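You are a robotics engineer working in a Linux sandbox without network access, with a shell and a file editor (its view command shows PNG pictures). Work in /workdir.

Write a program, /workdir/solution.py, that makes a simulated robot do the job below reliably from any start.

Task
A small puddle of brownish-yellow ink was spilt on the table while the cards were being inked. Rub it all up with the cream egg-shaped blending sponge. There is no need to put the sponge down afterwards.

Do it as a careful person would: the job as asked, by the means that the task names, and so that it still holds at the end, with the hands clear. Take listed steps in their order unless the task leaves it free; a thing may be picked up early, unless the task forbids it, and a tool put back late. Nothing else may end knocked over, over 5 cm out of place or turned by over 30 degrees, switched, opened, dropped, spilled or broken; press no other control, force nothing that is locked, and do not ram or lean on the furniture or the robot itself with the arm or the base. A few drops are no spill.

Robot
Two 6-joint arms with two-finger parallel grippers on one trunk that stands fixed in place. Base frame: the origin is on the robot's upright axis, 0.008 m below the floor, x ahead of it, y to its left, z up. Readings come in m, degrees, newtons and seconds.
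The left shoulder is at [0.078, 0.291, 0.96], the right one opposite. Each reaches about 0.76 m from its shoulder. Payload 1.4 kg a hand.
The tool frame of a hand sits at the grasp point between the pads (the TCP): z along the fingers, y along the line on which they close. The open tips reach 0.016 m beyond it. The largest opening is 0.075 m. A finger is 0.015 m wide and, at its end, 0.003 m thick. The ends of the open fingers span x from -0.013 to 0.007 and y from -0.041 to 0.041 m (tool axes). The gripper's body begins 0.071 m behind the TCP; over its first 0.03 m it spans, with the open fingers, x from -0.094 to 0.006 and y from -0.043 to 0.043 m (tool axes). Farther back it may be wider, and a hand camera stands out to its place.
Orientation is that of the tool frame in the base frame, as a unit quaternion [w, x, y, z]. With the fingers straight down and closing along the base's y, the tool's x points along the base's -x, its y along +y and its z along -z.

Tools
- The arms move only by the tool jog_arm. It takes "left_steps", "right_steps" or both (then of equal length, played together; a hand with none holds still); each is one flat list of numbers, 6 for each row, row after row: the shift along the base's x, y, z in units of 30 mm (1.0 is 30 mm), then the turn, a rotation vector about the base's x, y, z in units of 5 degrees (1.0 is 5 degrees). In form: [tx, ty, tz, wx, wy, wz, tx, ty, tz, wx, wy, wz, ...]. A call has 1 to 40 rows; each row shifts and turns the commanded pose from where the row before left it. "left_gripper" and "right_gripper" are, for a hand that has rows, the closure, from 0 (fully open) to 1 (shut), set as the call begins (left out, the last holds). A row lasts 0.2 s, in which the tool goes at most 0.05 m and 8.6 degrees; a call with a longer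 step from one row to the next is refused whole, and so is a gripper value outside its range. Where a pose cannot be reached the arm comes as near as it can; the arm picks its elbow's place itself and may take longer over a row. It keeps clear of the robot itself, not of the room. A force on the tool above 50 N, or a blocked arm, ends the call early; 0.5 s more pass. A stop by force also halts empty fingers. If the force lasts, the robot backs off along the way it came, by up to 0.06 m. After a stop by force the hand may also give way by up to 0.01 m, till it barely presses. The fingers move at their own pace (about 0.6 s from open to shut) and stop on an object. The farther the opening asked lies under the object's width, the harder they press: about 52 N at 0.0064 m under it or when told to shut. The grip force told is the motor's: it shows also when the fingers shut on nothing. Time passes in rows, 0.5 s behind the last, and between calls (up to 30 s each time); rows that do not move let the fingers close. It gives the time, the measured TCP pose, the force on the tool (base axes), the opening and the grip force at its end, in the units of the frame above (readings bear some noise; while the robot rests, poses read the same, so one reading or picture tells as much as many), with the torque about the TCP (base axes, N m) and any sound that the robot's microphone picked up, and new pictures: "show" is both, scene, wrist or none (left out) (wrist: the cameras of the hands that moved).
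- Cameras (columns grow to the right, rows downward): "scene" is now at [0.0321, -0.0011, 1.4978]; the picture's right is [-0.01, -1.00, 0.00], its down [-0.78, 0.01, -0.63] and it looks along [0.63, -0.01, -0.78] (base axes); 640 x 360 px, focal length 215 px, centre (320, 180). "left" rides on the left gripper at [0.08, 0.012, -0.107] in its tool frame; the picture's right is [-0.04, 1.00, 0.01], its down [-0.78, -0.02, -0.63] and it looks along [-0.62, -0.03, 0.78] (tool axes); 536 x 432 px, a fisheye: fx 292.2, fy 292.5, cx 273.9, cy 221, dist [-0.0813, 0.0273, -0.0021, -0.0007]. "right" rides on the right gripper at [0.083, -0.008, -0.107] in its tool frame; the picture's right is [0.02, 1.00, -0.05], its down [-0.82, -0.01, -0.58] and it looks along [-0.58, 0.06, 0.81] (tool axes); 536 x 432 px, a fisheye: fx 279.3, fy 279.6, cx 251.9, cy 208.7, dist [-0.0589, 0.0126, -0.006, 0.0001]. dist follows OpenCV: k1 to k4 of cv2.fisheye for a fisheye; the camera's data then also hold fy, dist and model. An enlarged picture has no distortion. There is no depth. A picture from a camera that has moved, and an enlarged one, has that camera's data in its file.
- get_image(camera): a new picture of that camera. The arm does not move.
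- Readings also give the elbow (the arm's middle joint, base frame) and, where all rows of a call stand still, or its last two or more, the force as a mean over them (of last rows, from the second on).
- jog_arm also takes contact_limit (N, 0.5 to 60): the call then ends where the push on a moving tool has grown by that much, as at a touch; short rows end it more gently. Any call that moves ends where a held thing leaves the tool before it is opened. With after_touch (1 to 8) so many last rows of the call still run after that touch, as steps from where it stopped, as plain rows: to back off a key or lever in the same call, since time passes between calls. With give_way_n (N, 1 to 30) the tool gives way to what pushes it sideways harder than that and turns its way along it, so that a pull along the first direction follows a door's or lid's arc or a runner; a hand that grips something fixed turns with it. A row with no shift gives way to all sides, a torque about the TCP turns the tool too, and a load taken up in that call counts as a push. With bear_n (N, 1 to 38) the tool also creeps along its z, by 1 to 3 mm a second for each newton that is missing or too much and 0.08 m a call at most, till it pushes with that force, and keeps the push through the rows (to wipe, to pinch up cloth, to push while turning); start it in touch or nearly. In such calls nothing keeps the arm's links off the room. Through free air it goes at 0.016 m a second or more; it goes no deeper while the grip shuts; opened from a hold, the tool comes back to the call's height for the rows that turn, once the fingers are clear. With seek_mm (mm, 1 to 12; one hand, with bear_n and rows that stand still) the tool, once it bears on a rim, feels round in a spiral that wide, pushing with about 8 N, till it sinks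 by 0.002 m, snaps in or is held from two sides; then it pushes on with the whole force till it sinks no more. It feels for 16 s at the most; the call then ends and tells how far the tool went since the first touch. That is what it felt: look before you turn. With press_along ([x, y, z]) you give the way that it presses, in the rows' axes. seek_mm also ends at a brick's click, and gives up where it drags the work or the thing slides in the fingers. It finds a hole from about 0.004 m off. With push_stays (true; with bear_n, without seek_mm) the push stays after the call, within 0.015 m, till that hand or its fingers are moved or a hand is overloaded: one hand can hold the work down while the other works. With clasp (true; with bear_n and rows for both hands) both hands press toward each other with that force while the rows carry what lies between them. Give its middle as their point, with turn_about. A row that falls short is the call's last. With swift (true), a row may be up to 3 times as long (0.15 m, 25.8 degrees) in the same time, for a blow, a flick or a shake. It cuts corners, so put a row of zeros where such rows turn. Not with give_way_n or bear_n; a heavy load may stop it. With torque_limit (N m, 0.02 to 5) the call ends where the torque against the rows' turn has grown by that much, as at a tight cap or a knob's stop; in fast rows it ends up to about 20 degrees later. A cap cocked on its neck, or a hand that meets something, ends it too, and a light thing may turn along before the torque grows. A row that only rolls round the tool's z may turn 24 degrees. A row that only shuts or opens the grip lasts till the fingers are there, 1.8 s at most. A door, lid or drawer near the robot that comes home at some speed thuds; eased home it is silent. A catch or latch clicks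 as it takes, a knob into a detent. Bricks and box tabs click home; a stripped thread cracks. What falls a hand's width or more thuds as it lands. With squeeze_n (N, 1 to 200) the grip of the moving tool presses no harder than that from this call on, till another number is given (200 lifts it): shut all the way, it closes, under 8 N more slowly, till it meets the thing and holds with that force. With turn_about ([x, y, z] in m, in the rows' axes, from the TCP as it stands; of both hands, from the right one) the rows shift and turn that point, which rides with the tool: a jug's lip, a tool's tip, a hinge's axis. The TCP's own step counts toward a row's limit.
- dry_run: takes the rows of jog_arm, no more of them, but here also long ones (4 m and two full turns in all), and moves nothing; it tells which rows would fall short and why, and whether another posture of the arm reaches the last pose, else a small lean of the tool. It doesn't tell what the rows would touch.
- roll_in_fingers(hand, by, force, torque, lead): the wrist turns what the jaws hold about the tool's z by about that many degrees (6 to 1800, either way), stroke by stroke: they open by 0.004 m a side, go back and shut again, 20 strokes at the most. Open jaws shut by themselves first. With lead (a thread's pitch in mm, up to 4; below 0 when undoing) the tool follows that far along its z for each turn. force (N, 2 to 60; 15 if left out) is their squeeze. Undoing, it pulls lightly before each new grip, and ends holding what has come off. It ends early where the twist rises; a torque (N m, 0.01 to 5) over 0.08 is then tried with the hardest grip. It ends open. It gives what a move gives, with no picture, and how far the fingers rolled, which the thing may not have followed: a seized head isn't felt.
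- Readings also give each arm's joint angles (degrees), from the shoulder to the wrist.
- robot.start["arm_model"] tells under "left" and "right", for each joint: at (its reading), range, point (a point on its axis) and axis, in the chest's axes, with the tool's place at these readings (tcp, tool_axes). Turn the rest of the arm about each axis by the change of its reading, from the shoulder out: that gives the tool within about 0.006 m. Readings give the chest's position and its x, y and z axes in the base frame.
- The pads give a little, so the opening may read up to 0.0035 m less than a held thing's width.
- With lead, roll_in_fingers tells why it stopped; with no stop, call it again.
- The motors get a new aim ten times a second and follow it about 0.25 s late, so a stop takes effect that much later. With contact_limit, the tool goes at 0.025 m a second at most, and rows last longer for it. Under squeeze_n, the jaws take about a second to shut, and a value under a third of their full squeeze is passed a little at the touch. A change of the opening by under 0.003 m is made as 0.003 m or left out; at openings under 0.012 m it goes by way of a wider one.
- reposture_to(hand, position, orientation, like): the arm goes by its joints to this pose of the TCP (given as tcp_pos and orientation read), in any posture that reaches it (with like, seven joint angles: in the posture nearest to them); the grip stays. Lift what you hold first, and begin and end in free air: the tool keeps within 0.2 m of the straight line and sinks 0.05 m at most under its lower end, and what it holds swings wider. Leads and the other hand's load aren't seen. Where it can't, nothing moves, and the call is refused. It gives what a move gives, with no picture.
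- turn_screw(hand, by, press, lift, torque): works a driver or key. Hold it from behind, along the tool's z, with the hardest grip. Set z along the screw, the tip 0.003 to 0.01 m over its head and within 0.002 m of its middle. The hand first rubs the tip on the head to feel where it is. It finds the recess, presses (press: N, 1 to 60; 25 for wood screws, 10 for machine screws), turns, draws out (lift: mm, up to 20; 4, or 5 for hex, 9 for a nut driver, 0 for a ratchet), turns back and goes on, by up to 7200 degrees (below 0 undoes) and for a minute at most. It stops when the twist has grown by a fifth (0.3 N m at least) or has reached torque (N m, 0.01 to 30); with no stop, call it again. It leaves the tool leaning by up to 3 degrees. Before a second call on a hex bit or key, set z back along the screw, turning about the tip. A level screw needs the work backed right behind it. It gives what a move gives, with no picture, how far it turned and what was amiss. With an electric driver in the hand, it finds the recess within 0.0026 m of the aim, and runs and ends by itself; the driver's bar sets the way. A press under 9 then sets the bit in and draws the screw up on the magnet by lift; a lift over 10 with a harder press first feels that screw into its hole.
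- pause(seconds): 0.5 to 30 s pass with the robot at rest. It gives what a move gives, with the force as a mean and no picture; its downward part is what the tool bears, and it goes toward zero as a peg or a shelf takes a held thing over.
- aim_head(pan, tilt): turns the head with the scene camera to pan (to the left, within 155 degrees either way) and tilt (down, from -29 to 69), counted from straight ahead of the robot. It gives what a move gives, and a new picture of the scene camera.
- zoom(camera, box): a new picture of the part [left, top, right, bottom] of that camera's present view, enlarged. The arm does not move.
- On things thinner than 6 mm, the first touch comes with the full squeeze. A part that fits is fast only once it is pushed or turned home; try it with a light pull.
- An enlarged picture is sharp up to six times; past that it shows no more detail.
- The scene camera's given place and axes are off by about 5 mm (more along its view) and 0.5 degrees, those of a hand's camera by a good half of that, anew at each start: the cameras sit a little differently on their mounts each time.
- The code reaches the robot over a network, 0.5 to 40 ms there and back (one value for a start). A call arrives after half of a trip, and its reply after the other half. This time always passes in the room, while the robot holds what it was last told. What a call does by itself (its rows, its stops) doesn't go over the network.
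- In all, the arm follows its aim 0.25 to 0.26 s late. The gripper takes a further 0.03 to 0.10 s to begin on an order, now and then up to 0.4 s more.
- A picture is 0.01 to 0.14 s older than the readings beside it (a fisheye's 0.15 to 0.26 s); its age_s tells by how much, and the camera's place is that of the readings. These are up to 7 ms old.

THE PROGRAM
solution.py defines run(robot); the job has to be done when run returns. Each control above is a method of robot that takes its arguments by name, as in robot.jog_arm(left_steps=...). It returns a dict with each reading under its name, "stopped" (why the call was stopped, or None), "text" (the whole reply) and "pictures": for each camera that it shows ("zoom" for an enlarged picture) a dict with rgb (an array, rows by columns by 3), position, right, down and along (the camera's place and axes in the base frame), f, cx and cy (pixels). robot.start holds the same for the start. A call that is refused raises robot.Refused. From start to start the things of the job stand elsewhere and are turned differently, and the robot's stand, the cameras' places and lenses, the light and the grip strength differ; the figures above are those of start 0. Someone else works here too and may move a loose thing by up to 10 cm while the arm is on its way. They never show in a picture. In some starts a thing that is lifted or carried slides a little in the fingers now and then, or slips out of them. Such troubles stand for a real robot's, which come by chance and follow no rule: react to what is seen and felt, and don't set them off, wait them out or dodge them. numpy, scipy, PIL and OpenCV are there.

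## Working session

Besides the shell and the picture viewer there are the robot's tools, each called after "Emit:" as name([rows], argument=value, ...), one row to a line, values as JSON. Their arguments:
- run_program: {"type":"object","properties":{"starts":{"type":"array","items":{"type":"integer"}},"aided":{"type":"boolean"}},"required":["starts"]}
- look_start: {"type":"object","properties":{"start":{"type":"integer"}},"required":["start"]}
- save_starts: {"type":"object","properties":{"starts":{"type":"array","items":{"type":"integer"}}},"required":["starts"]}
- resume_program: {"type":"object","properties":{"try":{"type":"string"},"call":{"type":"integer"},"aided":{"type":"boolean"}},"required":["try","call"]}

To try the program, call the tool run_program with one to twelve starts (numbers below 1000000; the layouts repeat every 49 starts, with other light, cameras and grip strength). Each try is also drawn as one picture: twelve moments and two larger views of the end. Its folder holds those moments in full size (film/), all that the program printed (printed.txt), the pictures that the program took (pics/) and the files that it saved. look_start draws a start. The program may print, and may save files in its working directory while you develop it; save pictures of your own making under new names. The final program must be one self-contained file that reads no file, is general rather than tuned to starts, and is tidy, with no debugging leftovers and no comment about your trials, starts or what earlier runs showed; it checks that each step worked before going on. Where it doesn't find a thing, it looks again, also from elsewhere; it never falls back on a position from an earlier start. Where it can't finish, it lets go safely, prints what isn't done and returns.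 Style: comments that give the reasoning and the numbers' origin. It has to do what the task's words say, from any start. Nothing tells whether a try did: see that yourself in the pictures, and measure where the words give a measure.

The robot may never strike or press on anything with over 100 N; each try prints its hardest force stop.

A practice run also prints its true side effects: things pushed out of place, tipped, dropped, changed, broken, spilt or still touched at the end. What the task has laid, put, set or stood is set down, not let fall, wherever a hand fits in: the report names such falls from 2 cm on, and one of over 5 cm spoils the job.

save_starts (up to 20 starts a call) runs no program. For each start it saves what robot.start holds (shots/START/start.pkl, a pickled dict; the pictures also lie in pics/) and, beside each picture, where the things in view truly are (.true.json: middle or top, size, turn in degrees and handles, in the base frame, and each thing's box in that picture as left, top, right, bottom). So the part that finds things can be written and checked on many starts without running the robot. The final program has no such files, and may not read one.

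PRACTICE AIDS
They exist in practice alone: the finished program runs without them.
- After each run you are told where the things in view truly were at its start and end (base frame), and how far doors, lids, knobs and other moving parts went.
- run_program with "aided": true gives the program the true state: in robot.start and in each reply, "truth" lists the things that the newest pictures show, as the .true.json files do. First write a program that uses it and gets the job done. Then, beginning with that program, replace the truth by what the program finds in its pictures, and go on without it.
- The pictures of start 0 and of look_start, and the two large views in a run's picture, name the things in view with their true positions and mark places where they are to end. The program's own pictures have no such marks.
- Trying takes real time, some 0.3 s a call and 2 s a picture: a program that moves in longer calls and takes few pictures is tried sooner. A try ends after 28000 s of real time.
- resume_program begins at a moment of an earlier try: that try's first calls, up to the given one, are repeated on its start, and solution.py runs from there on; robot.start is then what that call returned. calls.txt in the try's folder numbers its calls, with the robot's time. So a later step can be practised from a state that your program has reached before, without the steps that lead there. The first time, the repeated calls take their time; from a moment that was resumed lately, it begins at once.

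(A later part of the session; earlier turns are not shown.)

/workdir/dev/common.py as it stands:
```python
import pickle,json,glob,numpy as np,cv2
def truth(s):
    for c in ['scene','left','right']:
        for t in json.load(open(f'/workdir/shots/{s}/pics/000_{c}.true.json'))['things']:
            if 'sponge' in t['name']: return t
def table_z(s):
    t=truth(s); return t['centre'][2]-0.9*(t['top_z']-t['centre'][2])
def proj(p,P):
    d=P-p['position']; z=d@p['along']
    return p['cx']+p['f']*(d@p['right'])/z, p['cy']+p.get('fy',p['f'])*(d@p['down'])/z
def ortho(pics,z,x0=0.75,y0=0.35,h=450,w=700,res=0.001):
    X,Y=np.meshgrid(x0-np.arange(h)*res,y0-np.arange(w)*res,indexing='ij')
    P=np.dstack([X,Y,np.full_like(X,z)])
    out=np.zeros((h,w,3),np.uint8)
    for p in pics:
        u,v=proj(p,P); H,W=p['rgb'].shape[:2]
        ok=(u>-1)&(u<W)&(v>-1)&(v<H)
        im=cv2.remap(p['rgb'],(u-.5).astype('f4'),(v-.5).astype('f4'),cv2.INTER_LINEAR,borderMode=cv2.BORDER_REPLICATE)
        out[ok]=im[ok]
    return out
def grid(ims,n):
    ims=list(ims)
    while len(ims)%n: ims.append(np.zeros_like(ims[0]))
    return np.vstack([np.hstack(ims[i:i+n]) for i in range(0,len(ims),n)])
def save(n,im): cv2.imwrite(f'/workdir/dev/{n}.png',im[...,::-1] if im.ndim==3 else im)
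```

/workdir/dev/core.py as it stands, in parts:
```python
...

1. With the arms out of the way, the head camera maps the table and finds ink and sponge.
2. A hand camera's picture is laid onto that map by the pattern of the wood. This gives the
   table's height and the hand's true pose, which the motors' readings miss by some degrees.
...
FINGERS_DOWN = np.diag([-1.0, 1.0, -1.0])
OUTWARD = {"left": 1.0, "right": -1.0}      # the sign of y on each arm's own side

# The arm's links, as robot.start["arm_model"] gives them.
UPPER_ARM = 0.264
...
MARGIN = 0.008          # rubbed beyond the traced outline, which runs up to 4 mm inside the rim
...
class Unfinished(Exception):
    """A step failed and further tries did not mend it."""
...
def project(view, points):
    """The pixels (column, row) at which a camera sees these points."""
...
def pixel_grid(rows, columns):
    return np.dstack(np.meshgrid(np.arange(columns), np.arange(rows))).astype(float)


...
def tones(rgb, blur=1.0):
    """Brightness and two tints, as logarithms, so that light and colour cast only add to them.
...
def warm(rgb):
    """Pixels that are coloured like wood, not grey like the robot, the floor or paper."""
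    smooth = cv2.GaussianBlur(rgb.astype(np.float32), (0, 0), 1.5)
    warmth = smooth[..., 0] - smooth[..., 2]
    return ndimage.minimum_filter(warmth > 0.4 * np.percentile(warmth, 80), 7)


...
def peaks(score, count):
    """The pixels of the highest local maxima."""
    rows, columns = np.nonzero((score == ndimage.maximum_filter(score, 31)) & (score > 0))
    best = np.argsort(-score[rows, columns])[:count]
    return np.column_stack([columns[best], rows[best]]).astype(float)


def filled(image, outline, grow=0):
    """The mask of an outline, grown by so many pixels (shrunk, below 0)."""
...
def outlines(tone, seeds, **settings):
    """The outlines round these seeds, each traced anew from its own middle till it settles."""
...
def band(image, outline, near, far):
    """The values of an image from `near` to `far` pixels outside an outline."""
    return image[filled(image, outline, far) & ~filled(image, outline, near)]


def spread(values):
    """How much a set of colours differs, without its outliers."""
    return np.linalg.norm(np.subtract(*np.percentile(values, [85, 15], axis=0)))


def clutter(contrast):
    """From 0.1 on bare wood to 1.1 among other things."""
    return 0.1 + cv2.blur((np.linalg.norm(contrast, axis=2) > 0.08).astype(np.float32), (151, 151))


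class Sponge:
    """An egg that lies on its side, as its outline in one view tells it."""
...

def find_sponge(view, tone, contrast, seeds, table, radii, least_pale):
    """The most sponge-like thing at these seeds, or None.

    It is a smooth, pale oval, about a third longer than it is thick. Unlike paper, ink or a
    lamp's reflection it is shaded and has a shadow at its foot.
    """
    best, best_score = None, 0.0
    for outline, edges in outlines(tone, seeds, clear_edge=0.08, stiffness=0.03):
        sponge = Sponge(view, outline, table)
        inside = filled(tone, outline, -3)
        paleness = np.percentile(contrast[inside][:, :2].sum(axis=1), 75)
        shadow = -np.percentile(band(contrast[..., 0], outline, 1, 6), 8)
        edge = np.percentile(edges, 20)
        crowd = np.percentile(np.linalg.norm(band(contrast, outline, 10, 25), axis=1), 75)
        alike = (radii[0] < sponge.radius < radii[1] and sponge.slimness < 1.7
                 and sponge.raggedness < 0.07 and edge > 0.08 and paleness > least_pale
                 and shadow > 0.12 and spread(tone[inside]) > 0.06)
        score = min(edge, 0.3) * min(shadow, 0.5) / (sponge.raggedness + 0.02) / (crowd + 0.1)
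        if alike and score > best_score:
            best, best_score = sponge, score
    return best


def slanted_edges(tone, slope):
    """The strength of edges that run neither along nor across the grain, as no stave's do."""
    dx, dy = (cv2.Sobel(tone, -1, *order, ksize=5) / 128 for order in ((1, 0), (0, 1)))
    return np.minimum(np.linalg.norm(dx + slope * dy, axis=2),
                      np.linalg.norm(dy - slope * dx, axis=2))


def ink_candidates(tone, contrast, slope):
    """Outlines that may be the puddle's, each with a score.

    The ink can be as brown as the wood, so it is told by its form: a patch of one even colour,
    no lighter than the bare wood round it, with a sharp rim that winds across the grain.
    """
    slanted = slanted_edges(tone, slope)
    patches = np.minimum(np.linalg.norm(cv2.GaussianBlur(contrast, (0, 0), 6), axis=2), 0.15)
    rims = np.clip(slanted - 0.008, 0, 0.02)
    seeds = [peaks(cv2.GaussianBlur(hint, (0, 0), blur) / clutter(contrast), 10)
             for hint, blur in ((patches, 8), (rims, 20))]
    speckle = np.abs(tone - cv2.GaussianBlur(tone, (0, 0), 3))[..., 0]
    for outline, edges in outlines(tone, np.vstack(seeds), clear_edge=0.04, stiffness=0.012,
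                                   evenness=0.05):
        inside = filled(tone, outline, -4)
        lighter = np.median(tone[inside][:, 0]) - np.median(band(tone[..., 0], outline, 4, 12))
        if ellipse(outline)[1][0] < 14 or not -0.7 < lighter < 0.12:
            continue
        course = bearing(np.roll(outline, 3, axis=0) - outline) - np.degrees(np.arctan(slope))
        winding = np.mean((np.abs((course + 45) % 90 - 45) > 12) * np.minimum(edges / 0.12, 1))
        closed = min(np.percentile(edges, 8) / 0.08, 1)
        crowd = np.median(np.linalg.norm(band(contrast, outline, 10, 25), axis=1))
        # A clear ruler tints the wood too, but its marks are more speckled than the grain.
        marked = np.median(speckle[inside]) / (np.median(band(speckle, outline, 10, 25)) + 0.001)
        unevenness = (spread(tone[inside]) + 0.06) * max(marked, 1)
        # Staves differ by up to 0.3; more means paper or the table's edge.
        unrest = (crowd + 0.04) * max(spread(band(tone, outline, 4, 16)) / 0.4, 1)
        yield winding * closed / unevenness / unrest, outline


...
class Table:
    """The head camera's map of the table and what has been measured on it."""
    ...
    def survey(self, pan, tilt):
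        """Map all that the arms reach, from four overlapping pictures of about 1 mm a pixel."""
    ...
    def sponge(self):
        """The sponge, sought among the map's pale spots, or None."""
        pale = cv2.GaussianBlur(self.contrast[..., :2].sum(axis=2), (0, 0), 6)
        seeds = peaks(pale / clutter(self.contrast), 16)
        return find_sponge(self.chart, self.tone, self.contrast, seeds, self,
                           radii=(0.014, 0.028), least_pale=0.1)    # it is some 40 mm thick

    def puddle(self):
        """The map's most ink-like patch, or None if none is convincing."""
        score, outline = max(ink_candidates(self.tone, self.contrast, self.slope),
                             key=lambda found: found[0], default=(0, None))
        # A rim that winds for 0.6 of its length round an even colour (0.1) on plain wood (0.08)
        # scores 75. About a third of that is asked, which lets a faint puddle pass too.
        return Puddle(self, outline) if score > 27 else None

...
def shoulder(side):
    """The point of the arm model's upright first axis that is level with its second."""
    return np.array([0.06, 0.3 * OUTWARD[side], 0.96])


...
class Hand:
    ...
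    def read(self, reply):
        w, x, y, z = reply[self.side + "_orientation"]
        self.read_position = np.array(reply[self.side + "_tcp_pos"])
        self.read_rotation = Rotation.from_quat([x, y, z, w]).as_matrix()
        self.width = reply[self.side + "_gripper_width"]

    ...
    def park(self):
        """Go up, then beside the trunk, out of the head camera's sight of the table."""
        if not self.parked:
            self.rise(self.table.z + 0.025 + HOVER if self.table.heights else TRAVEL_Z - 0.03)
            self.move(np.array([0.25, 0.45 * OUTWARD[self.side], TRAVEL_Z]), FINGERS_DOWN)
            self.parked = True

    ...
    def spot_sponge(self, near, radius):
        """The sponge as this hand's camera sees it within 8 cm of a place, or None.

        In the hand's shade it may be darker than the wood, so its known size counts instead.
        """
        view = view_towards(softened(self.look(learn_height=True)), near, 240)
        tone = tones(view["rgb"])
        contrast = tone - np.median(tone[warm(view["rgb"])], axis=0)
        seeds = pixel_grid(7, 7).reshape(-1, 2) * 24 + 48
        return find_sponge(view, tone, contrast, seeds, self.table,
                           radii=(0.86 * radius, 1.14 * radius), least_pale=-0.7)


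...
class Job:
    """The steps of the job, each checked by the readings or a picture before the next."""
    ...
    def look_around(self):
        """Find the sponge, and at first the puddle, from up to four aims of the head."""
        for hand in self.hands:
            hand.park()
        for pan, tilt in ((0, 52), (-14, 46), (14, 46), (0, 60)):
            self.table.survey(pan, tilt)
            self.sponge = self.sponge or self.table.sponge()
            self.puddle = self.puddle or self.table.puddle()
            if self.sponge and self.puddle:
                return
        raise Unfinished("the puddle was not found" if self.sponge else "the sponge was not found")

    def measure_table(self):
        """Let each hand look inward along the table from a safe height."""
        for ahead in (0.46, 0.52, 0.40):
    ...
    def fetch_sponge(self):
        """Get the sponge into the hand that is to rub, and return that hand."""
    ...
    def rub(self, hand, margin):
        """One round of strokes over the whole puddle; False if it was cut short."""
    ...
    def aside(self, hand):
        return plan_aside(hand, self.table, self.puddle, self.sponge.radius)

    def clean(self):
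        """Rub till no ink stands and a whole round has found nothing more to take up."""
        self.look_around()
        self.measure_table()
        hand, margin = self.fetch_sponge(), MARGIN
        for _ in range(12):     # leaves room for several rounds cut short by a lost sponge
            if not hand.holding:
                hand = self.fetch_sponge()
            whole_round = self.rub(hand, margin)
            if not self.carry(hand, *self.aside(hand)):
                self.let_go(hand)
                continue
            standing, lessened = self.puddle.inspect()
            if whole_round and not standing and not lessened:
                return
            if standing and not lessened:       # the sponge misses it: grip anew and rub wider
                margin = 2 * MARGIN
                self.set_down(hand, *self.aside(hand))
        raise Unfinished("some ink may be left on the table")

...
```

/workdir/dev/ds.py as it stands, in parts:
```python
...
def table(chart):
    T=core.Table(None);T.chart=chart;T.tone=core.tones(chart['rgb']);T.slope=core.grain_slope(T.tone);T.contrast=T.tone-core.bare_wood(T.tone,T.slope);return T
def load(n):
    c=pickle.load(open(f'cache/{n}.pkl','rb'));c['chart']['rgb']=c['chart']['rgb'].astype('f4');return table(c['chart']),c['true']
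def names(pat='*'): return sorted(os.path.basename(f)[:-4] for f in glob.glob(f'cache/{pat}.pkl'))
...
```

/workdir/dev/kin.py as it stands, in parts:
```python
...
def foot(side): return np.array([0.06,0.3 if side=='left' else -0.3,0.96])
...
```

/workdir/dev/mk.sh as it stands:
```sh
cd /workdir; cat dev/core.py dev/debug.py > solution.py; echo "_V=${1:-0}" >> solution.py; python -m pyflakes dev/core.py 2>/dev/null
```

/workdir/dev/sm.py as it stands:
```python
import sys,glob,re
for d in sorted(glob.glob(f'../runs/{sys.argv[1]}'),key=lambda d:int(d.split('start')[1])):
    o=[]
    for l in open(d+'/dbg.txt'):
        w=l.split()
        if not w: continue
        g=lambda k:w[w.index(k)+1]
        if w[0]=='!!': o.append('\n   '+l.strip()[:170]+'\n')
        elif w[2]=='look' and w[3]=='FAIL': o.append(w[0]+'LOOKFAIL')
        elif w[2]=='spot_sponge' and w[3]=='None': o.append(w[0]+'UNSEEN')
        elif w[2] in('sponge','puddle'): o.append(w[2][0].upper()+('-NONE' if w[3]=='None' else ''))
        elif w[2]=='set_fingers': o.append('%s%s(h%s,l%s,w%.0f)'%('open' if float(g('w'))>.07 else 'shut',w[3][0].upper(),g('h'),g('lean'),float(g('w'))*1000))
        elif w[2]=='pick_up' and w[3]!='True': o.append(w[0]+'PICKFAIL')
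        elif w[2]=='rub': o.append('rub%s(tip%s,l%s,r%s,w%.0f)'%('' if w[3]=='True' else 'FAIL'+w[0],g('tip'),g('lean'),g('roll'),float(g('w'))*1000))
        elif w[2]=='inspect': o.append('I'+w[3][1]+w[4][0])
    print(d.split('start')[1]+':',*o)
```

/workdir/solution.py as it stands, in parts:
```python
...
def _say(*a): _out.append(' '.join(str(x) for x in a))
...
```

View /workdir/dev/a.png

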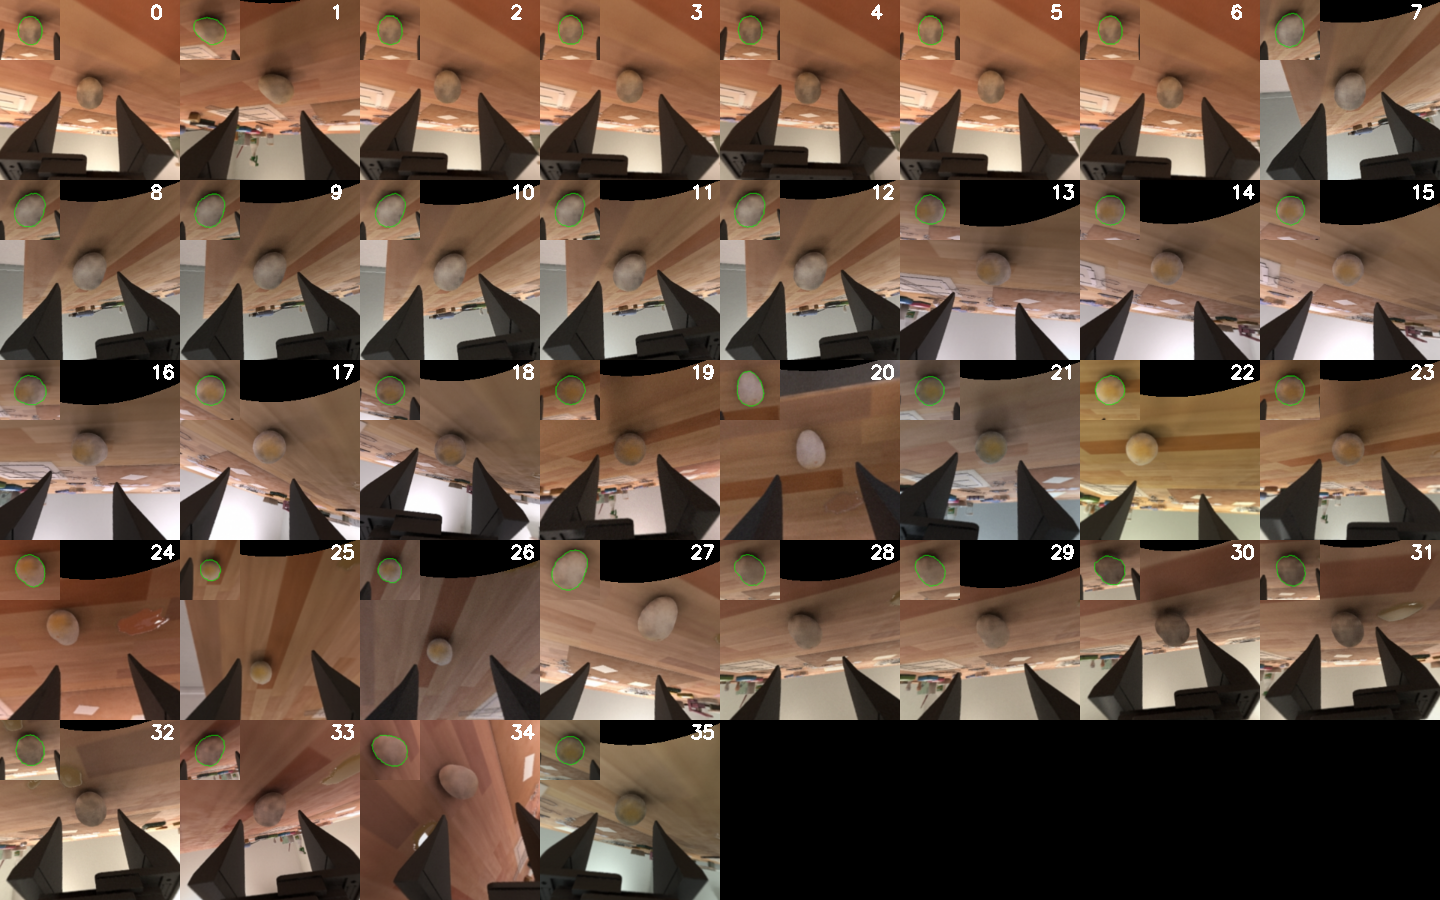

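```bash
cd /workdir && python - <<'E'
p='dev/core.py';s=open(p).read()
def rep(a,b):
    global s
    assert s.count(a)==1,a
    s=s.replace(a,b)
a=s.index('def find_sponge(');b=s.index('def slanted_edges')
s=s[:a]+'''def find_sponge(view, tone, contrast, seeds, table, radii):
    """The most sponge-like thing at these seeds and within the arms' reach, or None."""
    marks = speckle(tone)
    best, best_score = None, 0.0
    for outline, edges in outlines(tone, seeds, clear_edge=0.08, stiffness=0.03):
        sponge = Sponge(view, outline, table)
        inside = filled(tone, outline, -3)
        edge = np.percentile(edges, 20)
        shadow = -np.percentile(band(contrast[..., 0], outline, 1, 6), 8)
        crowd = np.percentile(np.linalg.norm(band(contrast, outline, 10, 25), axis=1), 75)
        near = min(np.linalg.norm(sponge.middle - shoulder(side)) for side in OUTWARD) < REACH
        # An egg is a third longer than thick. A stain as brown as the wood may dent its outline.
        oval = (radii[0] < sponge.radius < radii[1] and sponge.slimness < 1.6
                and sponge.raggedness < 0.1 and edge > 0.08)
        # Unlike paper or ink it is shaded and has a shadow at its foot.
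        solid = shadow > 0.15 and spread(tone[inside]) > 0.06
        # Even in shade it is lighter than a shadow, but it never glares like a lamp's reflection.
        cream = (np.percentile(contrast[inside][:, :2].sum(axis=1), 75) > -0.35
                 and np.median(view["rgb"][inside][:, 1]) < 220)
        # Stamps and labels bear lettering, and twine draws fine lines.
        unmarked = np.percentile(marks[filled(tone, outline, -6)], 95) < 0.09
        score = min(edge, 0.3) * min(shadow, 0.5) / (sponge.raggedness + 0.02) / (crowd + 0.1)
        if near and oval and solid and cream and unmarked and score > best_score:
            best, best_score = sponge, score
    return best


'''+s[b:]
rep('''def clutter(contrast):
''','''def speckle(tone):
    """How much the brightness varies within a few millimetres."""
    return np.abs(tone - cv2.GaussianBlur(tone, (0, 0), 3))[..., 0]


def clutter(contrast):
''')
rep('''    speckle = np.abs(tone - cv2.GaussianBlur(tone, (0, 0), 3))[..., 0]
    for outline''','''    marks = speckle(tone)
    for outline''')
rep("np.median(speckle[inside]) / (np.median(band(speckle, outline, 10, 25)) + 0.001)","np.median(marks[inside]) / (np.median(band(marks, outline, 10, 25)) + 0.001)")
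rep('''OUTWARD = {"left": 1.0, "right": -1.0}      # the sign of y on each arm's own side
''','''OUTWARD = {"left": 1.0, "right": -1.0}      # the sign of y on each arm's own side
REACH = 0.76                                # from a shoulder, as the robot's data give it
''')
rep('''        return find_sponge(self.chart, self.tone, self.contrast, seeds, self,
                           radii=(0.014, 0.028), least_pale=0.1)    # it is some 40 mm thick
''','''        return find_sponge(self.chart, self.tone, self.contrast, seeds, self,
                           radii=(0.015, 0.025))    # such a sponge is some 40 mm thick
''')
rep('''        """The sponge as this hand's camera sees it within 8 cm of a place, or None.

        In the hand's shade it may be darker than the wood, so its known size counts instead.
        """
''','''        """The sponge of this size, as the hand's camera sees it within 8 cm of a place, or None."""
''')
rep('''                           radii=(0.86 * radius, 1.14 * radius), least_pale=-0.7)''','''                           radii=(0.84 * radius, 1.18 * radius))''')
rep('''        """Find the sponge, and at first the puddle, from up to four aims of the head."""
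        for hand in self.hands:
            hand.park()
        for pan, tilt in ((0, 52), (-14, 46), (14, 46), (0, 60)):
            self.table.survey(pan, tilt)
            self.sponge = self.sponge or self.table.sponge()
            self.puddle = self.puddle or self.table.puddle()
            if self.sponge and self.puddle:
                return
        raise Unfinished("the puddle was not found" if self.sponge else "the sponge was not found")
''','''        """Find the sponge, and at first the puddle, from up to four aims of the head."""
        for pan, tilt in ((0, 52), (-14, 46), (14, 46), (0, 60)):
            for hand in self.hands:
                hand.park()
            self.table.survey(pan, tilt)
            self.puddle = self.puddle or self.table.puddle()
            if not self.table.heights:      # without it, a thing's size and distance are open
                self.measure_table()
            self.sponge = self.sponge or self.table.sponge()
            if self.sponge and self.puddle:
                return
        raise Unfinished(f"the {'puddle' if self.sponge else 'sponge'} was not found within reach")
''')
rep('''        """Rub till no ink stands and a whole round has found nothing more to take up."""
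        self.look_around()
        self.measure_table()
        hand, margin = self.fetch_sponge(), MARGIN
''','''        """Rub till no ink stands and a whole round has found nothing more to take up.

        A film of just the wood's colour could go unseen, so the round that takes the puddle
        is followed by at least two more.
        """
        self.look_around()
        hand, margin, rounds = self.fetch_sponge(), MARGIN, 0
''')
rep('''            whole_round = self.rub(hand, margin)
''','''            whole_round = self.rub(hand, margin)
            rounds += whole_round
''')
rep("if whole_round and not standing and not lessened:","if whole_round and rounds >= 3 and not standing and not lessened:")
rep('''1. With the arms out of the way, the head camera maps the table and finds ink and sponge.
''','''1. With the arms out of the way, the head camera maps the table, with the ink and the sponge.
''')
open(p,'w').write(s)
E
awk 'length>100{print FILENAME": "FNR": "length}' dev/core.py; cd dev; cat > t23.py <<'E'
import ds,sys
from common import *
from core import *
from multiprocessing import Pool
np.set_printoptions(precision=1,suppress=True,linewidth=200)
def f(n):
    t,_=ds.load(n);L=int(n.split('_')[1])%49;t.heights=[table_z(L)];c=np.array(truth(L)['centre'])
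    s=t.sponge()
    pale = cv2.GaussianBlur(t.contrast[..., :2].sum(axis=2), (0, 0), 6);seeds=peaks(pale / clutter(t.contrast), 16)
    far=np.linalg.norm(seeds-project(t.chart,c),axis=1)>45
    o=find_sponge(t.chart,t.tone,t.contrast,seeds[far],t,(.015,.025))
    return n,s and np.linalg.norm(s.middle-c)*1000,o and np.linalg.norm(o.middle-c)*1000,int(np.argmin(far))
def g(c):
    t=Table(None);t.heights=[c['z']];view=dict(c['view'],rgb=c['view']['rgb'].astype('f4'));tone=tones(view['rgb']);con=tone-np.median(tone[warm(view['rgb'])],axis=0)
    seeds=pixel_grid(7,7).reshape(-1,2)*24+48;R=(.84*.02,1.18*.02)
    s=find_sponge(view,tone,con,seeds,t,R)
    o=[find_sponge(view,tone,con,[x],t,R) for x in seeds] if s else []
    return c['n'],bool(s),sum(np.linalg.norm(x.middle-s.middle)>.02 for x in o if x)
pat=sys.argv[1]
with Pool(2) as p:
    A=p.map(f,ds.names(pat));B=p.map(g,[c for h in sorted(glob.glob('hcache/'+pat)) for c in pickle.load(open(h,'rb'))])
print(len(A),'head missed',[a[:2] for a in A if not a[1] or a[1]>20],'rival passes',[a[::2] for a in A if a[2] and a[2]>20],'seed rank max',max(a[3] for a in A))
print(len(B),'hand missed',[b[0] for b in B if not b[1]],'rival passes',[b[0] for b in B if b[2]])
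E
time python t23.py '*'
```

```text
74 head missed [] rival passes [('000_10', np.float64(498.5132575817031)), ('000_18', np.float64(418.647574525963)), ('000_25', np.float64(388.4917728561546)), ('000_6', np.float64(410.38502517740164)), ('013_127', np.float64(381.93688419863616)), ('013_132', np.float64(245.5175611240703))] seed rank max 5
258 hand missed [] rival passes ['011_25#44', '012_66#20', '013_132#34', '014_151#17', '014_151#40', '014_154#44', '014_168#22', '015_221#33', '015_221#35']
real	1m42.583s
user	3m17.851s
sys	0m0.779s
```

```bash
cd /workdir/dev && cat > t24.py <<'E'
from common import *
from t20 import K
np.set_printoptions(precision=2,suppress=True,linewidth=200)
A,B=pickle.load(open('cands.pkl','rb'));print(K)
sc=lambda v:min(v[3],.3)*min(v[5],.5)/(v[2]+.02)/(v[7]+.1)
ok=lambda v:15<v[0]<25 and v[1]<1.6 and v[2]<.1 and v[3]>.08 and v[5]>.15 and v[6]>.06 and v[8]<.09 and v[9]<220 and v[4]>-.35 and v[10]<.76
ims=[]
for R in (A,B):
  for n in sorted({x[0] for x in R}):
    C=sorted([x for x in R if x[0]==n and ok(x[1])],key=lambda x:-sc(x[1]))
    F=[x for x in C if abs(x[1][-1]-C[0][1][-1])>20]
    if F: print(n,np.array(F[0][1]),'%.1f vs %.1f'%(sc(F[0][1]),sc(C[0][1])));ims.append(F[0][2])
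save('a',grid(ims,12))
E
python t24.py | sed 's/  */ /g'
```

```text
['r', 'sl', 'rg', 'edge', 'pale', 'shadow', 'spread', 'crowd', 'speck', 'green', 'reach', 'err']
000_10 [ 24.55 1.26 0.09 0.12 0.21 2.47 0.23 0.33 0.03 103. 0.28 498.51] 1.3 vs 17.2
000_18 [ 17.15 1.59 0.08 0.11 0.63 0.33 0.07 0.78 0.01 143. 0.2 418.65] 0.4 vs 8.1
000_25 [ 17.95 1.51 0.08 0.09 0.43 0.31 0.06 0.65 0.02 127. 0.27 388.49] 0.4 vs 10.9
000_6 [ 18.1 1.51 0.08 0.16 0.57 2.6 0.08 2.59 0.03 170. 0.19 410.39] 0.3 vs 12.9
013_127 [ 17.84 1.54 0.09 0.11 0.52 0.38 0.08 0.64 0.02 133. 0.25 381.94] 0.5 vs 8.6
013_132 [ 17.64 1.6 0.08 0.11 0.56 0.54 0.07 0.56 0.02 153. 0.22 245.52] 0.8 vs 12.8
010_25#42 [ 23.64 1.51 0.09 0.17 0.08 0.48 0.13 0.67 0.02 115.41 0.75 142.04] 0.9 vs 6.6
011_25#44 [22.44 1.4 0.08 0.1 -0.09 0.81 0.16 0.51 0.03 74.69 0.5 63.23] 0.8 vs 9.4
012_66#20 [ 23.35 1.21 0.09 0.12 0.43 0.82 0.19 0.8 0.03 142.75 0.6 69.84] 0.6 vs 9.1
013_132#34 [ 21.89 1.1 0.08 0.09 0.05 0.84 0.47 0.56 0.06 100.88 0.47 66.08] 0.7 vs 4.9
014_151#17 [20.78 1.2 0.09 0.13 -0.32 0.57 0.46 0.65 0.04 61.12 0.5 59.84] 0.8 vs 4.8
014_151#40 [18.5 1.41 0.09 0.17 -0.34 0.55 0.51 0.68 0.07 58.12 0.5 38.82] 1.1 vs 4.6
014_154#44 [ 21.79 1.05 0.1 0.1 0.25 0.73 0.25 0.9 0.04 96.38 0.54 140.92] 0.4 vs 5.7
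014_156#140 [16.76 1.46 0.1 0.09 -0.25 0.71 0.09 0.34 0.02 58.11 0.48 43.15] 0.8 vs 7.2
014_168#22 [ 22.18 1.53 0.09 0.21 0.57 0.63 0.14 0.98 0.05 118.19 0.57 161.93] 0.9 vs 2.7
014_168#39 [ 23.92 1.19 0.1 0.15 0.52 0.65 0.18 0.91 0.06 120.25 0.61 123.13] 0.7 vs 2.1
015_221#33 [20.42 1.22 0.09 0.08 -0.12 0.76 0.17 0.62 0.05 80.06 0.52 98.6 ] 0.5 vs 7.1
015_221#35 [18.71 1.22 0.07 0.08 -0.12 0.87 0.17 0.91 0.05 92.81 0.52 97.92] 0.5 vs 7.1
```

View /workdir/dev/a.png

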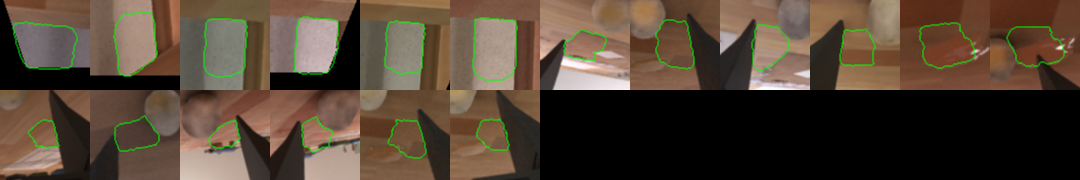

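```bash
cd /workdir && python - <<'E'
p='dev/core.py';s=open(p).read()
a='''    best, best_score = None, 0.0
'''
assert s.count(a)==1
s=s.replace(a,'''    best, best_score = None, 1.5    # a tenth of the score of a clear, smooth oval on bare wood
''')
open(p,'w').write(s)
E
cat > dev/partial.py <<'E'

def _clean(s):
    s.look_around();h=s.fetch_sponge();s.aside(h)
Job.clean=_clean
Job.clear_hands=lambda s:None
E
sh dev/mk.sh 0; cat dev/partial.py >> solution.py; python -c "
L=[33,33,33,25,3,21,16,12,23,2,10,18];print([49*(6+i%3)+l for i,l in enumerate(L)])"
```

```text
[327, 376, 425, 319, 346, 413, 310, 355, 415, 296, 353, 410]
```

Emit:
run_program(starts=[229,376,425,319,346,413,310,355,415,296,353,410], aided=true)

```text
start 229: the program ran to its end; ended at 72 s after 38 calls; force stops 0; side effects: sponge is still touched; picture: runs/018_start229/film.png
truly, at the start (base frame, m): egg-shaped blending sponge middle [0.587, -0.083, 0.834]; hello stamp middle [0.663, -0.471, 0.828], turned -127.0 degrees
truly, at the end (base frame, m): egg-shaped blending sponge middle [0.422, 0.043, 0.843]; small square card middle [0.858, 0.067, 0.818], turned -111.0 degrees
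truly, parts that move: tweezers arm turns from 3 (shut) to 0 (open) degrees: 2.6 at the start, 2.6 to 2.6 on the way, 2.6 at the end

start 376: the program ran to its end; ended at 75 s after 40 calls; force stops 0; side effects: sponge is still touched; picture: runs/018_start376/film.png
truly, at the start (base frame, m): egg-shaped blending sponge middle [0.587, -0.083, 0.834]; hello stamp middle [0.663, -0.471, 0.828], turned -127.0 degrees
truly, at the end (base frame, m): egg-shaped blending sponge middle [0.442, 0.049, 0.848]; small square card middle [0.858, 0.067, 0.818], turned -111.0 degrees; white twine middle [0.854, -0.103, 0.819]
truly, parts that move: tweezers arm turns from 3 (shut) to 0 (open) degrees: 2.6 at the start, 2.6 to 2.6 on the way, 2.6 at the end

start 425: the program ran to its end; ended at 73 s after 39 calls; force stops 0; side effects: sponge is still touched; picture: runs/018_start425/film.png
truly, at the start (base frame, m): egg-shaped blending sponge middle [0.587, -0.083, 0.834]; hello stamp middle [0.663, -0.471, 0.828], turned -127.0 degrees
truly, at the end (base frame, m): egg-shaped blending sponge middle [0.441, 0.041, 0.85]; small square card middle [0.858, 0.067, 0.818], turned -111.0 degrees; white twine middle [0.854, -0.104, 0.819]
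truly, parts that move: tweezers arm turns from 3 (shut) to 0 (open) degrees: 2.6 at the start, 2.6 to 2.6 on the way, 2.6 at the end

start 319: the program ran to its end; ended at 77 s after 39 calls; force stops 0; side effects: sponge is still touched; picture: runs/018_start319/film.png
truly, at the start (base frame, m): egg-shaped blending sponge middle [0.662, -0.163, 0.923]; hello stamp middle [0.621, -0.623, 0.916], turned -65.0 degrees
truly, at the end (base frame, m): egg-shaped blending sponge middle [0.447, 0.024, 0.942]; hello stamp middle [0.621, -0.623, 0.916], turned -65.0 degrees
truly, parts that move: tweezers arm turns from 3 (shut) to 0 (open) degrees: 2.6 at the start, 2.6 to 2.6 on the way, 2.6 at the end

start 346: the program ran to its end; ended at 81 s after 42 calls; force stops 0; side effects: sponge is still touched; picture: runs/018_start346/film.png
truly, at the start (base frame, m): egg-shaped blending sponge middle [0.574, -0.117, 0.932]
truly, at the end (base frame, m): egg-shaped blending sponge middle [0.525, 0.003, 0.95]

start 413: the program ran to its end; ended at 47 s after 24 calls; force stops 0; side effects: sponge is still touched; picture: runs/018_start413/film.png
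truly, at the start (base frame, m): egg-shaped blending sponge middle [0.545, -0.053, 0.934]
truly, at the end (base frame, m): egg-shaped blending sponge middle [0.549, -0.057, 0.954]

start 310: the program ran to its end; ended at 79 s after 43 calls; force stops 0; side effects: sponge is still touched; picture: runs/018_start310/film.png
truly, at the start (base frame, m): egg-shaped blending sponge middle [0.641, -0.091, 0.835]; hello stamp middle [0.671, -0.492, 0.829], turned -119.0 degrees
truly, at the end (base frame, m): egg-shaped blending sponge middle [0.449, 0.034, 0.846]; small square card middle [0.874, 0.065, 0.819], turned -109.0 degrees
truly, parts that move: tweezers arm turns from 3 (shut) to 0 (open) degrees: 2.6 at the start, 2.6 to 2.6 on the way, 2.6 at the end

start 355: the program ran to its end; ended at 34 s after 20 calls; force stops 0; side effects: sponge is still touched; picture: runs/018_start355/film.png
truly, at the start (base frame, m): egg-shaped blending sponge middle [0.571, -0.053, 0.927]; hello stamp middle [0.577, -0.583, 0.92], turned -103.0 degrees; grey powdered gift tag middle [0.551, -0.689, 0.908], turned -71.0 degrees
truly, at the end (base frame, m): egg-shaped blending sponge middle [0.571, -0.053, 0.949]; small square card middle [0.895, -0.068, 0.909], turned -122.0 degrees; brown craft sheet middle [0.934, 0.017, 0.909], turned -97.0 degrees; hello stamp middle [0.577, -0.583, 0.92], turned -103.0 degrees; foam-taped card layer middle [0.778, -0.382, 0.909], turned -100.0 degrees; white twine middle [0.89, -0.279, 0.91]; clear piercing ruler middle [0.778, -0.391, 0.912], turned -171.0 degrees; grey powdered gift tag middle [0.551, -0.689, 0.908], turned -71.0 degrees; clear table mat middle [1.001, -0.008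, 0.908], turned -96.0 degrees

start 415: the program ran to its end; ended at 83 s after 42 calls; force stops 0; side effects: sponge is still touched; picture: runs/018_start415/film.png
truly, at the start (base frame, m): egg-shaped blending sponge middle [0.619, -0.166, 0.923]; hello stamp middle [0.672, -0.526, 0.916], turned -140.0 degrees
truly, at the end (base frame, m): egg-shaped blending sponge middle [0.422, 0.036, 0.949]
truly, parts that move: tweezers arm turns from 3 (shut) to 0 (open) degrees: 2.6 at the start, 2.6 to 2.6 on the way, 2.6 at the end

start 296: the program ran to its end; ended at 37 s after 21 calls; force stops 0; side effects: sponge is still touched; picture: runs/018_start296/film.png
truly, at the start (base frame, m): egg-shaped blending sponge middle [0.521, -0.183, 0.958]
truly, at the end (base frame, m): egg-shaped blending sponge middle [0.522, -0.182, 0.965]; white twine middle [0.872, -0.336, 0.941]; small square card middle [0.915, -0.141, 0.939], turned -118.0 degrees; blue thread bobbin middle [0.909, -0.268, 0.94], turned -131.0 degrees; foam-taped card layer middle [0.819, -0.473, 0.939], turned -96.0 degrees

start 353: the program ran to its end; ended at 41 s after 24 calls; force stops 0; side effects: sponge is still touched; picture: runs/018_start353/film.png
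truly, at the start (base frame, m): egg-shaped blending sponge middle [0.544, -0.088, 0.827]; hello stamp middle [0.547, -0.562, 0.821], turned -108.0 degrees; grey powdered gift tag middle [0.5, -0.644, 0.809], turned -41.0 degrees; thanks stamp middle [0.616, -0.484, 0.821], turned -88.0 degrees; brown powdered gift tag middle [0.581, -0.618, 0.809], turned -77.0 degrees
truly, at the end (base frame, m): egg-shaped blending sponge middle [0.545, -0.089, 0.836]; small square card middle [0.796, -0.048, 0.811], turned -120.0 degrees; white twine middle [0.788, -0.225, 0.813]; foam-taped card layer middle [0.699, -0.333, 0.811], turned -98.0 degrees; clear piercing ruler middle [0.699, -0.342, 0.813], turned -169.0 degrees; brown craft sheet middle [0.828, 0.03, 0.81], turned -95.0 degrees; clear table mat middle [0.89, 0.01, 0.81], turned -95.0 degrees; grey checked swatch middle [0.92, -0.168, 0.811], turned -65.0 degrees; tweezers arm middle [0.816, -0.368, 0.816], turned to 2.6 degrees (shut 3.0, open 0.0); grey checked swatch middle [0.937, -0.061, 0.811], turned -114.0 degrees; hello stamp middle [0.547, -0.562, 0.821], turned -108.0 degrees; pink striped swatch middle [0.939, -0.134, 0.812], turned -117.0 degrees; thanks stamp middle [0.616, -0.484, 0.821], turned -88.0 degrees; pink flowered swatch middle [0.938, -0.023, 0.812], turned -50.0 degrees; grey powdered gift tag middle [0.5, -0.644, 0.809], turned -41.0 degrees; grey sewing machine cut-out middle [0.917, -0.257, 0.811], turned -95.0 degrees
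truly, parts that move: tweezers arm turns from 3 (shut) to 0 (open) degrees: 2.6 at the start, 2.6 to 2.6 on the way, 2.6 at the end

start 410: the program ran to its end; ended at 73 s after 41 calls; force stops 0; side effects: sponge is still touched; picture: runs/018_start410/film.png
truly, at the start (base frame, m): egg-shaped blending sponge middle [0.579, -0.026, 0.945]; hello stamp middle [0.63, -0.462, 0.937], turned -35.0 degrees
truly, at the end (base frame, m): egg-shaped blending sponge middle [0.403, 0.036, 0.957]; hello stamp middle [0.63, -0.462, 0.937], turned -35.0 degrees
```

```bash
cd /workdir/dev && python sm.py '018*'; cat > blind.py <<'E'

_B={}
def _blind(n):
    f=getattr(Table,n)
    def g(s):
        if not _B:
            k=int(abs(s.chart['rgb']).sum())%6
            _B.update(zip(('sponge','puddle'),[(1,0),(2,0),(3,0),(0,1),(1,2),(0,3)][k]));_say('  !! BLIND',_B)
        if _B[n]: _B[n]-=1;return None
        return f(s)
    setattr(Table,n,g)
_blind('sponge');_blind('puddle')
E
sh mk.sh 0; cat blind.py >> ../solution.py
```

```text
229: P S shutR(h23.5,l24,w6) openR(h21.9,l25,w75) shutL(h20.7,l0,w7)
296: P S shutR(h25.9,l12,w7)
310: P S shutR(h22.5,l32,w7) openR(h17.7,l31,w75) shutL(h22.5,l0,w6)
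319: P S shutR(h18.3,l40,w10) openR(h20.9,l40,w75) shutL(h21.8,l11,w9)
346: P S shutR(h23.4,l29,w9) openR(h19.9,l29,w75) shutL(h23.7,l28,w8)
353: P S shutL(h20.0,l37,w7)
355: P S shutL(h23.5,l44,w10)
376: P S shutR(h22.4,l24,w7) openR(h18.9,l25,w75) shutL(h20.2,l1,w6)
410: P S shutR(h25.8,l37,w7) openR(h21.0,l37,w74) shutL(h25.7,l9,w8)
413: P S #20LOOKFAIL shutL(h24.5,l41,w8)
415: P S shutR(h18.2,l31,w8) openR(h21.2,l31,w75) shutL(h21.2,l3,w8)
425: P S shutR(h23.3,l24,w6) openR(h22.3,l24,w75) shutL(h18.9,l0,w8)
```

Emit:
run_program(starts=[474,442,444,449,455,458,462,465,467,471,476,479], aided=true)

```text
start 474: the program ran to its end; ended at 303 s after 126 calls; force stops 0; side effects: none; picture: runs/019_start474/film.png
truly, at the start (base frame, m): egg-shaped blending sponge middle [0.587, -0.083, 0.834]; hello stamp middle [0.663, -0.471, 0.828], turned -127.0 degrees
truly, at the end (base frame, m): egg-shaped blending sponge middle [0.519, 0.312, 0.834]
truly, parts that move: tweezers arm turns from 3 (shut) to 0 (open) degrees: 2.6 at the start, 2.6 to 2.6 on the way, 2.6 at the end

start 442: the program ran to its end; ended at 248 s after 117 calls; force stops 0; side effects: none; picture: runs/019_start442/film.png
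truly, at the start (base frame, m): egg-shaped blending sponge middle [0.457, -0.184, 0.962]; hello stamp middle [0.576, -0.585, 0.955], turned -85.0 degrees; grey powdered gift tag middle [0.558, -0.724, 0.941], turned -102.0 degrees; thanks stamp middle [0.641, -0.644, 0.955], turned -50.0 degrees
truly, at the end (base frame, m): egg-shaped blending sponge middle [0.509, 0.236, 0.962]; hello stamp middle [0.576, -0.585, 0.955], turned -85.0 degrees; grey powdered gift tag middle [0.558, -0.724, 0.941], turned -102.0 degrees; thanks stamp middle [0.641, -0.644, 0.955], turned -50.0 degrees

start 444: the program ran to its end; ended at 303 s after 150 calls; force stops 0; side effects: none; picture: runs/019_start444/film.png
truly, at the start (base frame, m): egg-shaped blending sponge middle [0.574, -0.117, 0.932]
truly, at the end (base frame, m): egg-shaped blending sponge middle [0.648, 0.246, 0.932]

start 449: the program ran to its end; ended at 293 s after 133 calls; force stops 0; side effects: none; picture: runs/019_start449/film.png
truly, at the start (base frame, m): egg-shaped blending sponge middle [0.484, -0.188, 0.863]; hello stamp middle [0.51, -0.565, 0.857], turned -57.0 degrees; thanks stamp middle [0.588, -0.577, 0.857], turned -75.0 degrees; foam-taped card layer middle [0.722, -0.388, 0.846], turned -98.0 degrees; clear piercing ruler middle [0.722, -0.397, 0.849], turned -170.0 degrees; black fine-liner pen middle [0.715, 0.454, 0.85], turned -95.0 degrees; oblong card blank middle [0.717, 0.526, 0.845], turned -91.0 degrees; black ink pad lid middle [0.682, -0.586, 0.859], turned -63.0 degrees; fine-liner cap middle [0.769, 0.448, 0.85], turned -95.0 degrees; black ink pad middle [0.682, -0.586, 0.853], turned -63.0 degrees; brown powdered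 gift tag middle [0.576, -0.685, 0.845], turned -67.0 degrees; grey powdered gift tag middle [0.617, -0.665, 0.845], turned -102.0 degrees; white twine middle [0.825, -0.289, 0.847]; tweezers arm middle [0.819, -0.417, 0.852], turned to 2.6 degrees (shut 3.0, open 0.0); black tweezers middle [0.819, -0.416, 0.85], turned -94.0 degrees; oblong card blank middle [0.715, 0.613, 0.845], turned -98.0 degrees
truly, at the end (base frame, m): egg-shaped blending sponge middle [0.53, -0.087, 0.863]; hello stamp middle [0.51, -0.565, 0.857], turned -57.0 degrees; thanks stamp middle [0.588, -0.577, 0.857], turned -75.0 degrees
truly, parts that move: tweezers arm turns from 3 (shut) to 0 (open) degrees: 2.6 at the start, 2.6 to 2.6 on the way, 2.6 at the end

start 455: the program ran to its end; ended at 270 s after 119 calls; force stops 0; side effects: none; picture: runs/019_start455/film.png
truly, at the start (base frame, m): egg-shaped blending sponge middle [0.474, -0.113, 0.864]; hello stamp middle [0.541, -0.561, 0.857], turned -53.0 degrees; black fine-liner pen middle [0.697, 0.422, 0.85], turned -96.0 degrees; foam-taped card layer middle [0.7, -0.41, 0.847], turned -99.0 degrees; white twine middle [0.716, -0.277, 0.848]; clear piercing ruler middle [0.7, -0.419, 0.849], turned -170.0 degrees; thanks stamp middle [0.611, -0.567, 0.857], turned -98.0 degrees; fine-liner cap middle [0.75, 0.416, 0.851], turned -96.0 degrees; oblong card blank middle [0.733, 0.505, 0.846], turned -86.0 degrees; blue thread bobbin middle [0.79, -0.23, 0.848], turned -134.0 degrees; oblong card blank middle [0.698, 0.58, 0.846], turned -99.0 degrees; black ink pad lid middle [0.692, -0.595, 0.86], turned -107.0 degrees; black ink pad middle [0.692, -0.595, 0.854], turned -107.0 degrees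; pink thread bobbin middle [0.814, -0.238, 0.848], turned -81.0 degrees; tweezers arm middle [0.797, -0.447, 0.852], turned to 2.6 degrees (shut 3.0, open 0.0); black tweezers middle [0.798, -0.446, 0.85], turned -92.0 degrees
truly, at the end (base frame, m): egg-shaped blending sponge middle [0.433, -0.189, 0.863]; hello stamp middle [0.541, -0.561, 0.857], turned -53.0 degrees; brown powdered gift tag middle [0.5, -0.686, 0.846], turned -99.0 degrees; thanks stamp middle [0.611, -0.567, 0.857], turned -98.0 degrees
truly, parts that move: tweezers arm turns from 3 (shut) to 0 (open) degrees: 2.6 at the start, 2.6 to 2.6 on the way, 2.6 at the end

start 458: the program ran to its end; ended at 298 s after 124 calls; force stops 0; side effects: none; picture: runs/019_start458/film.png
truly, at the start (base frame, m): egg-shaped blending sponge middle [0.583, -0.165, 0.881]; black fine-liner pen middle [0.64, 0.524, 0.867], turned -87.0 degrees; hello stamp middle [0.603, -0.579, 0.874], turned -123.0 degrees; foam-taped card layer middle [0.772, -0.317, 0.864], turned -90.0 degrees; fine-liner cap middle [0.695, 0.526, 0.868], turned -87.0 degrees; oblong card blank middle [0.632, 0.597, 0.862], turned -83.0 degrees; clear piercing ruler middle [0.774, -0.326, 0.866], turned -161.0 degrees; thanks stamp middle [0.701, -0.544, 0.874], turned -84.0 degrees; black ink pad lid middle [0.783, -0.495, 0.877], turned -119.0 degrees; black ink pad middle [0.783, -0.495, 0.871], turned -119.0 degrees; oblong card blank middle [0.617, 0.684, 0.862], turned -90.0 degrees; brown powdered gift tag middle [0.693, -0.639, 0.862], turned -137.0 degrees
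truly, at the end (base frame, m): egg-shaped blending sponge middle [0.477, 0.248, 0.88]; hello stamp middle [0.603, -0.579, 0.874], turned -123.0 degrees; black fine-liner pen middle [0.64, 0.524, 0.867], turned -87.0 degrees
truly, parts that move: tweezers arm turns from 3 (shut) to 0 (open) degrees: 2.6 at the start, 2.6 to 2.6 on the way, 2.6 at the end

start 462: the program ran to its end; ended at 272 s after 126 calls; force stops 0; side effects: none; picture: runs/019_start462/film.png
truly, at the start (base frame, m): egg-shaped blending sponge middle [0.545, -0.053, 0.934]
truly, at the end (base frame, m): egg-shaped blending sponge middle [0.648, 0.236, 0.934]

start 465: the program ran to its end; ended at 300 s after 137 calls; force stops 0; side effects: none; picture: runs/019_start465/film.png
truly, at the start (base frame, m): egg-shaped blending sponge middle [0.534, -0.077, 0.877]; hello stamp middle [0.641, -0.552, 0.871], turned -90.0 degrees; oblong card blank middle [0.691, 0.538, 0.859], turned -99.0 degrees; black fine-liner pen middle [0.773, 0.44, 0.864], turned -63.0 degrees; foam-taped card layer middle [0.798, -0.358, 0.86], turned -95.0 degrees; clear piercing ruler middle [0.799, -0.368, 0.862], turned -166.0 degrees; thanks stamp middle [0.702, -0.575, 0.871], turned -97.0 degrees; brown powdered gift tag middle [0.629, -0.655, 0.859], turned -128.0 degrees
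truly, at the end (base frame, m): egg-shaped blending sponge middle [0.54, 0.225, 0.877]

start 467: the program ran to its end; ended at 238 s after 99 calls; force stops 0; side effects: none; picture: runs/019_start467/film.png
truly, at the start (base frame, m): egg-shaped blending sponge middle [0.567, 0.059, 0.873]; hello stamp middle [0.663, -0.443, 0.867], turned -39.0 degrees; thanks stamp middle [0.731, -0.432, 0.867], turned -87.0 degrees; brown powdered gift tag middle [0.683, -0.523, 0.855], turned -88.0 degrees; black fine-liner pen middle [0.637, 0.624, 0.86], turned -111.0 degrees; foam-taped card layer middle [0.809, -0.248, 0.856], turned -91.0 degrees; clear piercing ruler middle [0.811, -0.258, 0.859], turned -162.0 degrees; fine-liner cap middle [0.687, 0.603, 0.861], turned -111.0 degrees; grey powdered gift tag middle [0.708, -0.588, 0.855], turned -56.0 degrees; oblong card blank middle [0.696, 0.609, 0.855], turned -56.0 degrees; black ink pad lid middle [0.812, -0.447, 0.869], turned -80.0 degrees; black ink pad middle [0.812, -0.447, 0.863], turned -80.0 degrees
truly, at the end (base frame, m): egg-shaped blending sponge middle [0.526, 0.314, 0.873]

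start 471: the program ran to its end; ended at 319 s after 142 calls; force stops 0; side effects: none; picture: runs/019_start471/film.png
truly, at the start (base frame, m): egg-shaped blending sponge middle [0.562, -0.053, 0.84]
truly, at the end (base frame, m): egg-shaped blending sponge middle [0.543, 0.211, 0.84]

start 476: the program ran to its end; ended at 242 s after 103 calls; force stops 0; side effects: none; picture: runs/019_start476/film.png
truly, at the start (base frame, m): egg-shaped blending sponge middle [0.475, 0.004, 0.866]; hello stamp middle [0.562, -0.45, 0.86], turned -112.0 degrees; black fine-liner pen middle [0.596, 0.512, 0.853], turned -42.0 degrees; brown powdered gift tag middle [0.587, -0.526, 0.848], turned -40.0 degrees; thanks stamp middle [0.668, -0.472, 0.86], turned -85.0 degrees; fine-liner cap middle [0.633, 0.551, 0.853], turned -42.0 degrees; foam-taped card layer middle [0.746, -0.274, 0.85], turned -92.0 degrees; clear piercing ruler middle [0.747, -0.283, 0.852], turned -164.0 degrees; black ink pad lid middle [0.758, -0.46, 0.863], turned -100.0 degrees; black ink pad middle [0.758, -0.46, 0.857], turned -100.0 degrees; grey powdered gift tag middle [0.637, -0.631, 0.848], turned -139.0 degrees; white twine middle [0.817, -0.167, 0.853]
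truly, at the end (base frame, m): egg-shaped blending sponge middle [0.475, 0.289, 0.866]; hello stamp middle [0.562, -0.45, 0.86], turned -112.0 degrees; black fine-liner pen middle [0.596, 0.512, 0.853], turned -42.0 degrees; brown powdered gift tag middle [0.587, -0.526, 0.848], turned -40.0 degrees

start 479: the program ran to its end; ended at 271 s after 114 calls; force stops 0; side effects: none; picture: runs/019_start479/film.png
truly, at the start (base frame, m): egg-shaped blending sponge middle [0.502, 0.016, 0.862]; hello stamp middle [0.612, -0.513, 0.856], turned -118.0 degrees; thanks stamp middle [0.725, -0.476, 0.856], turned -70.0 degrees; foam-taped card layer middle [0.805, -0.295, 0.845], turned -94.0 degrees; clear piercing ruler middle [0.806, -0.304, 0.848], turned -165.0 degrees; brown powdered gift tag middle [0.689, -0.593, 0.844], turned -68.0 degrees; black fine-liner pen middle [0.772, 0.522, 0.849], turned -53.0 degrees; grey powdered gift tag middle [0.685, -0.638, 0.844], turned -144.0 degrees
truly, at the end (base frame, m): egg-shaped blending sponge middle [0.542, 0.288, 0.862]; hello stamp middle [0.612, -0.513, 0.856], turned -118.0 degrees
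```

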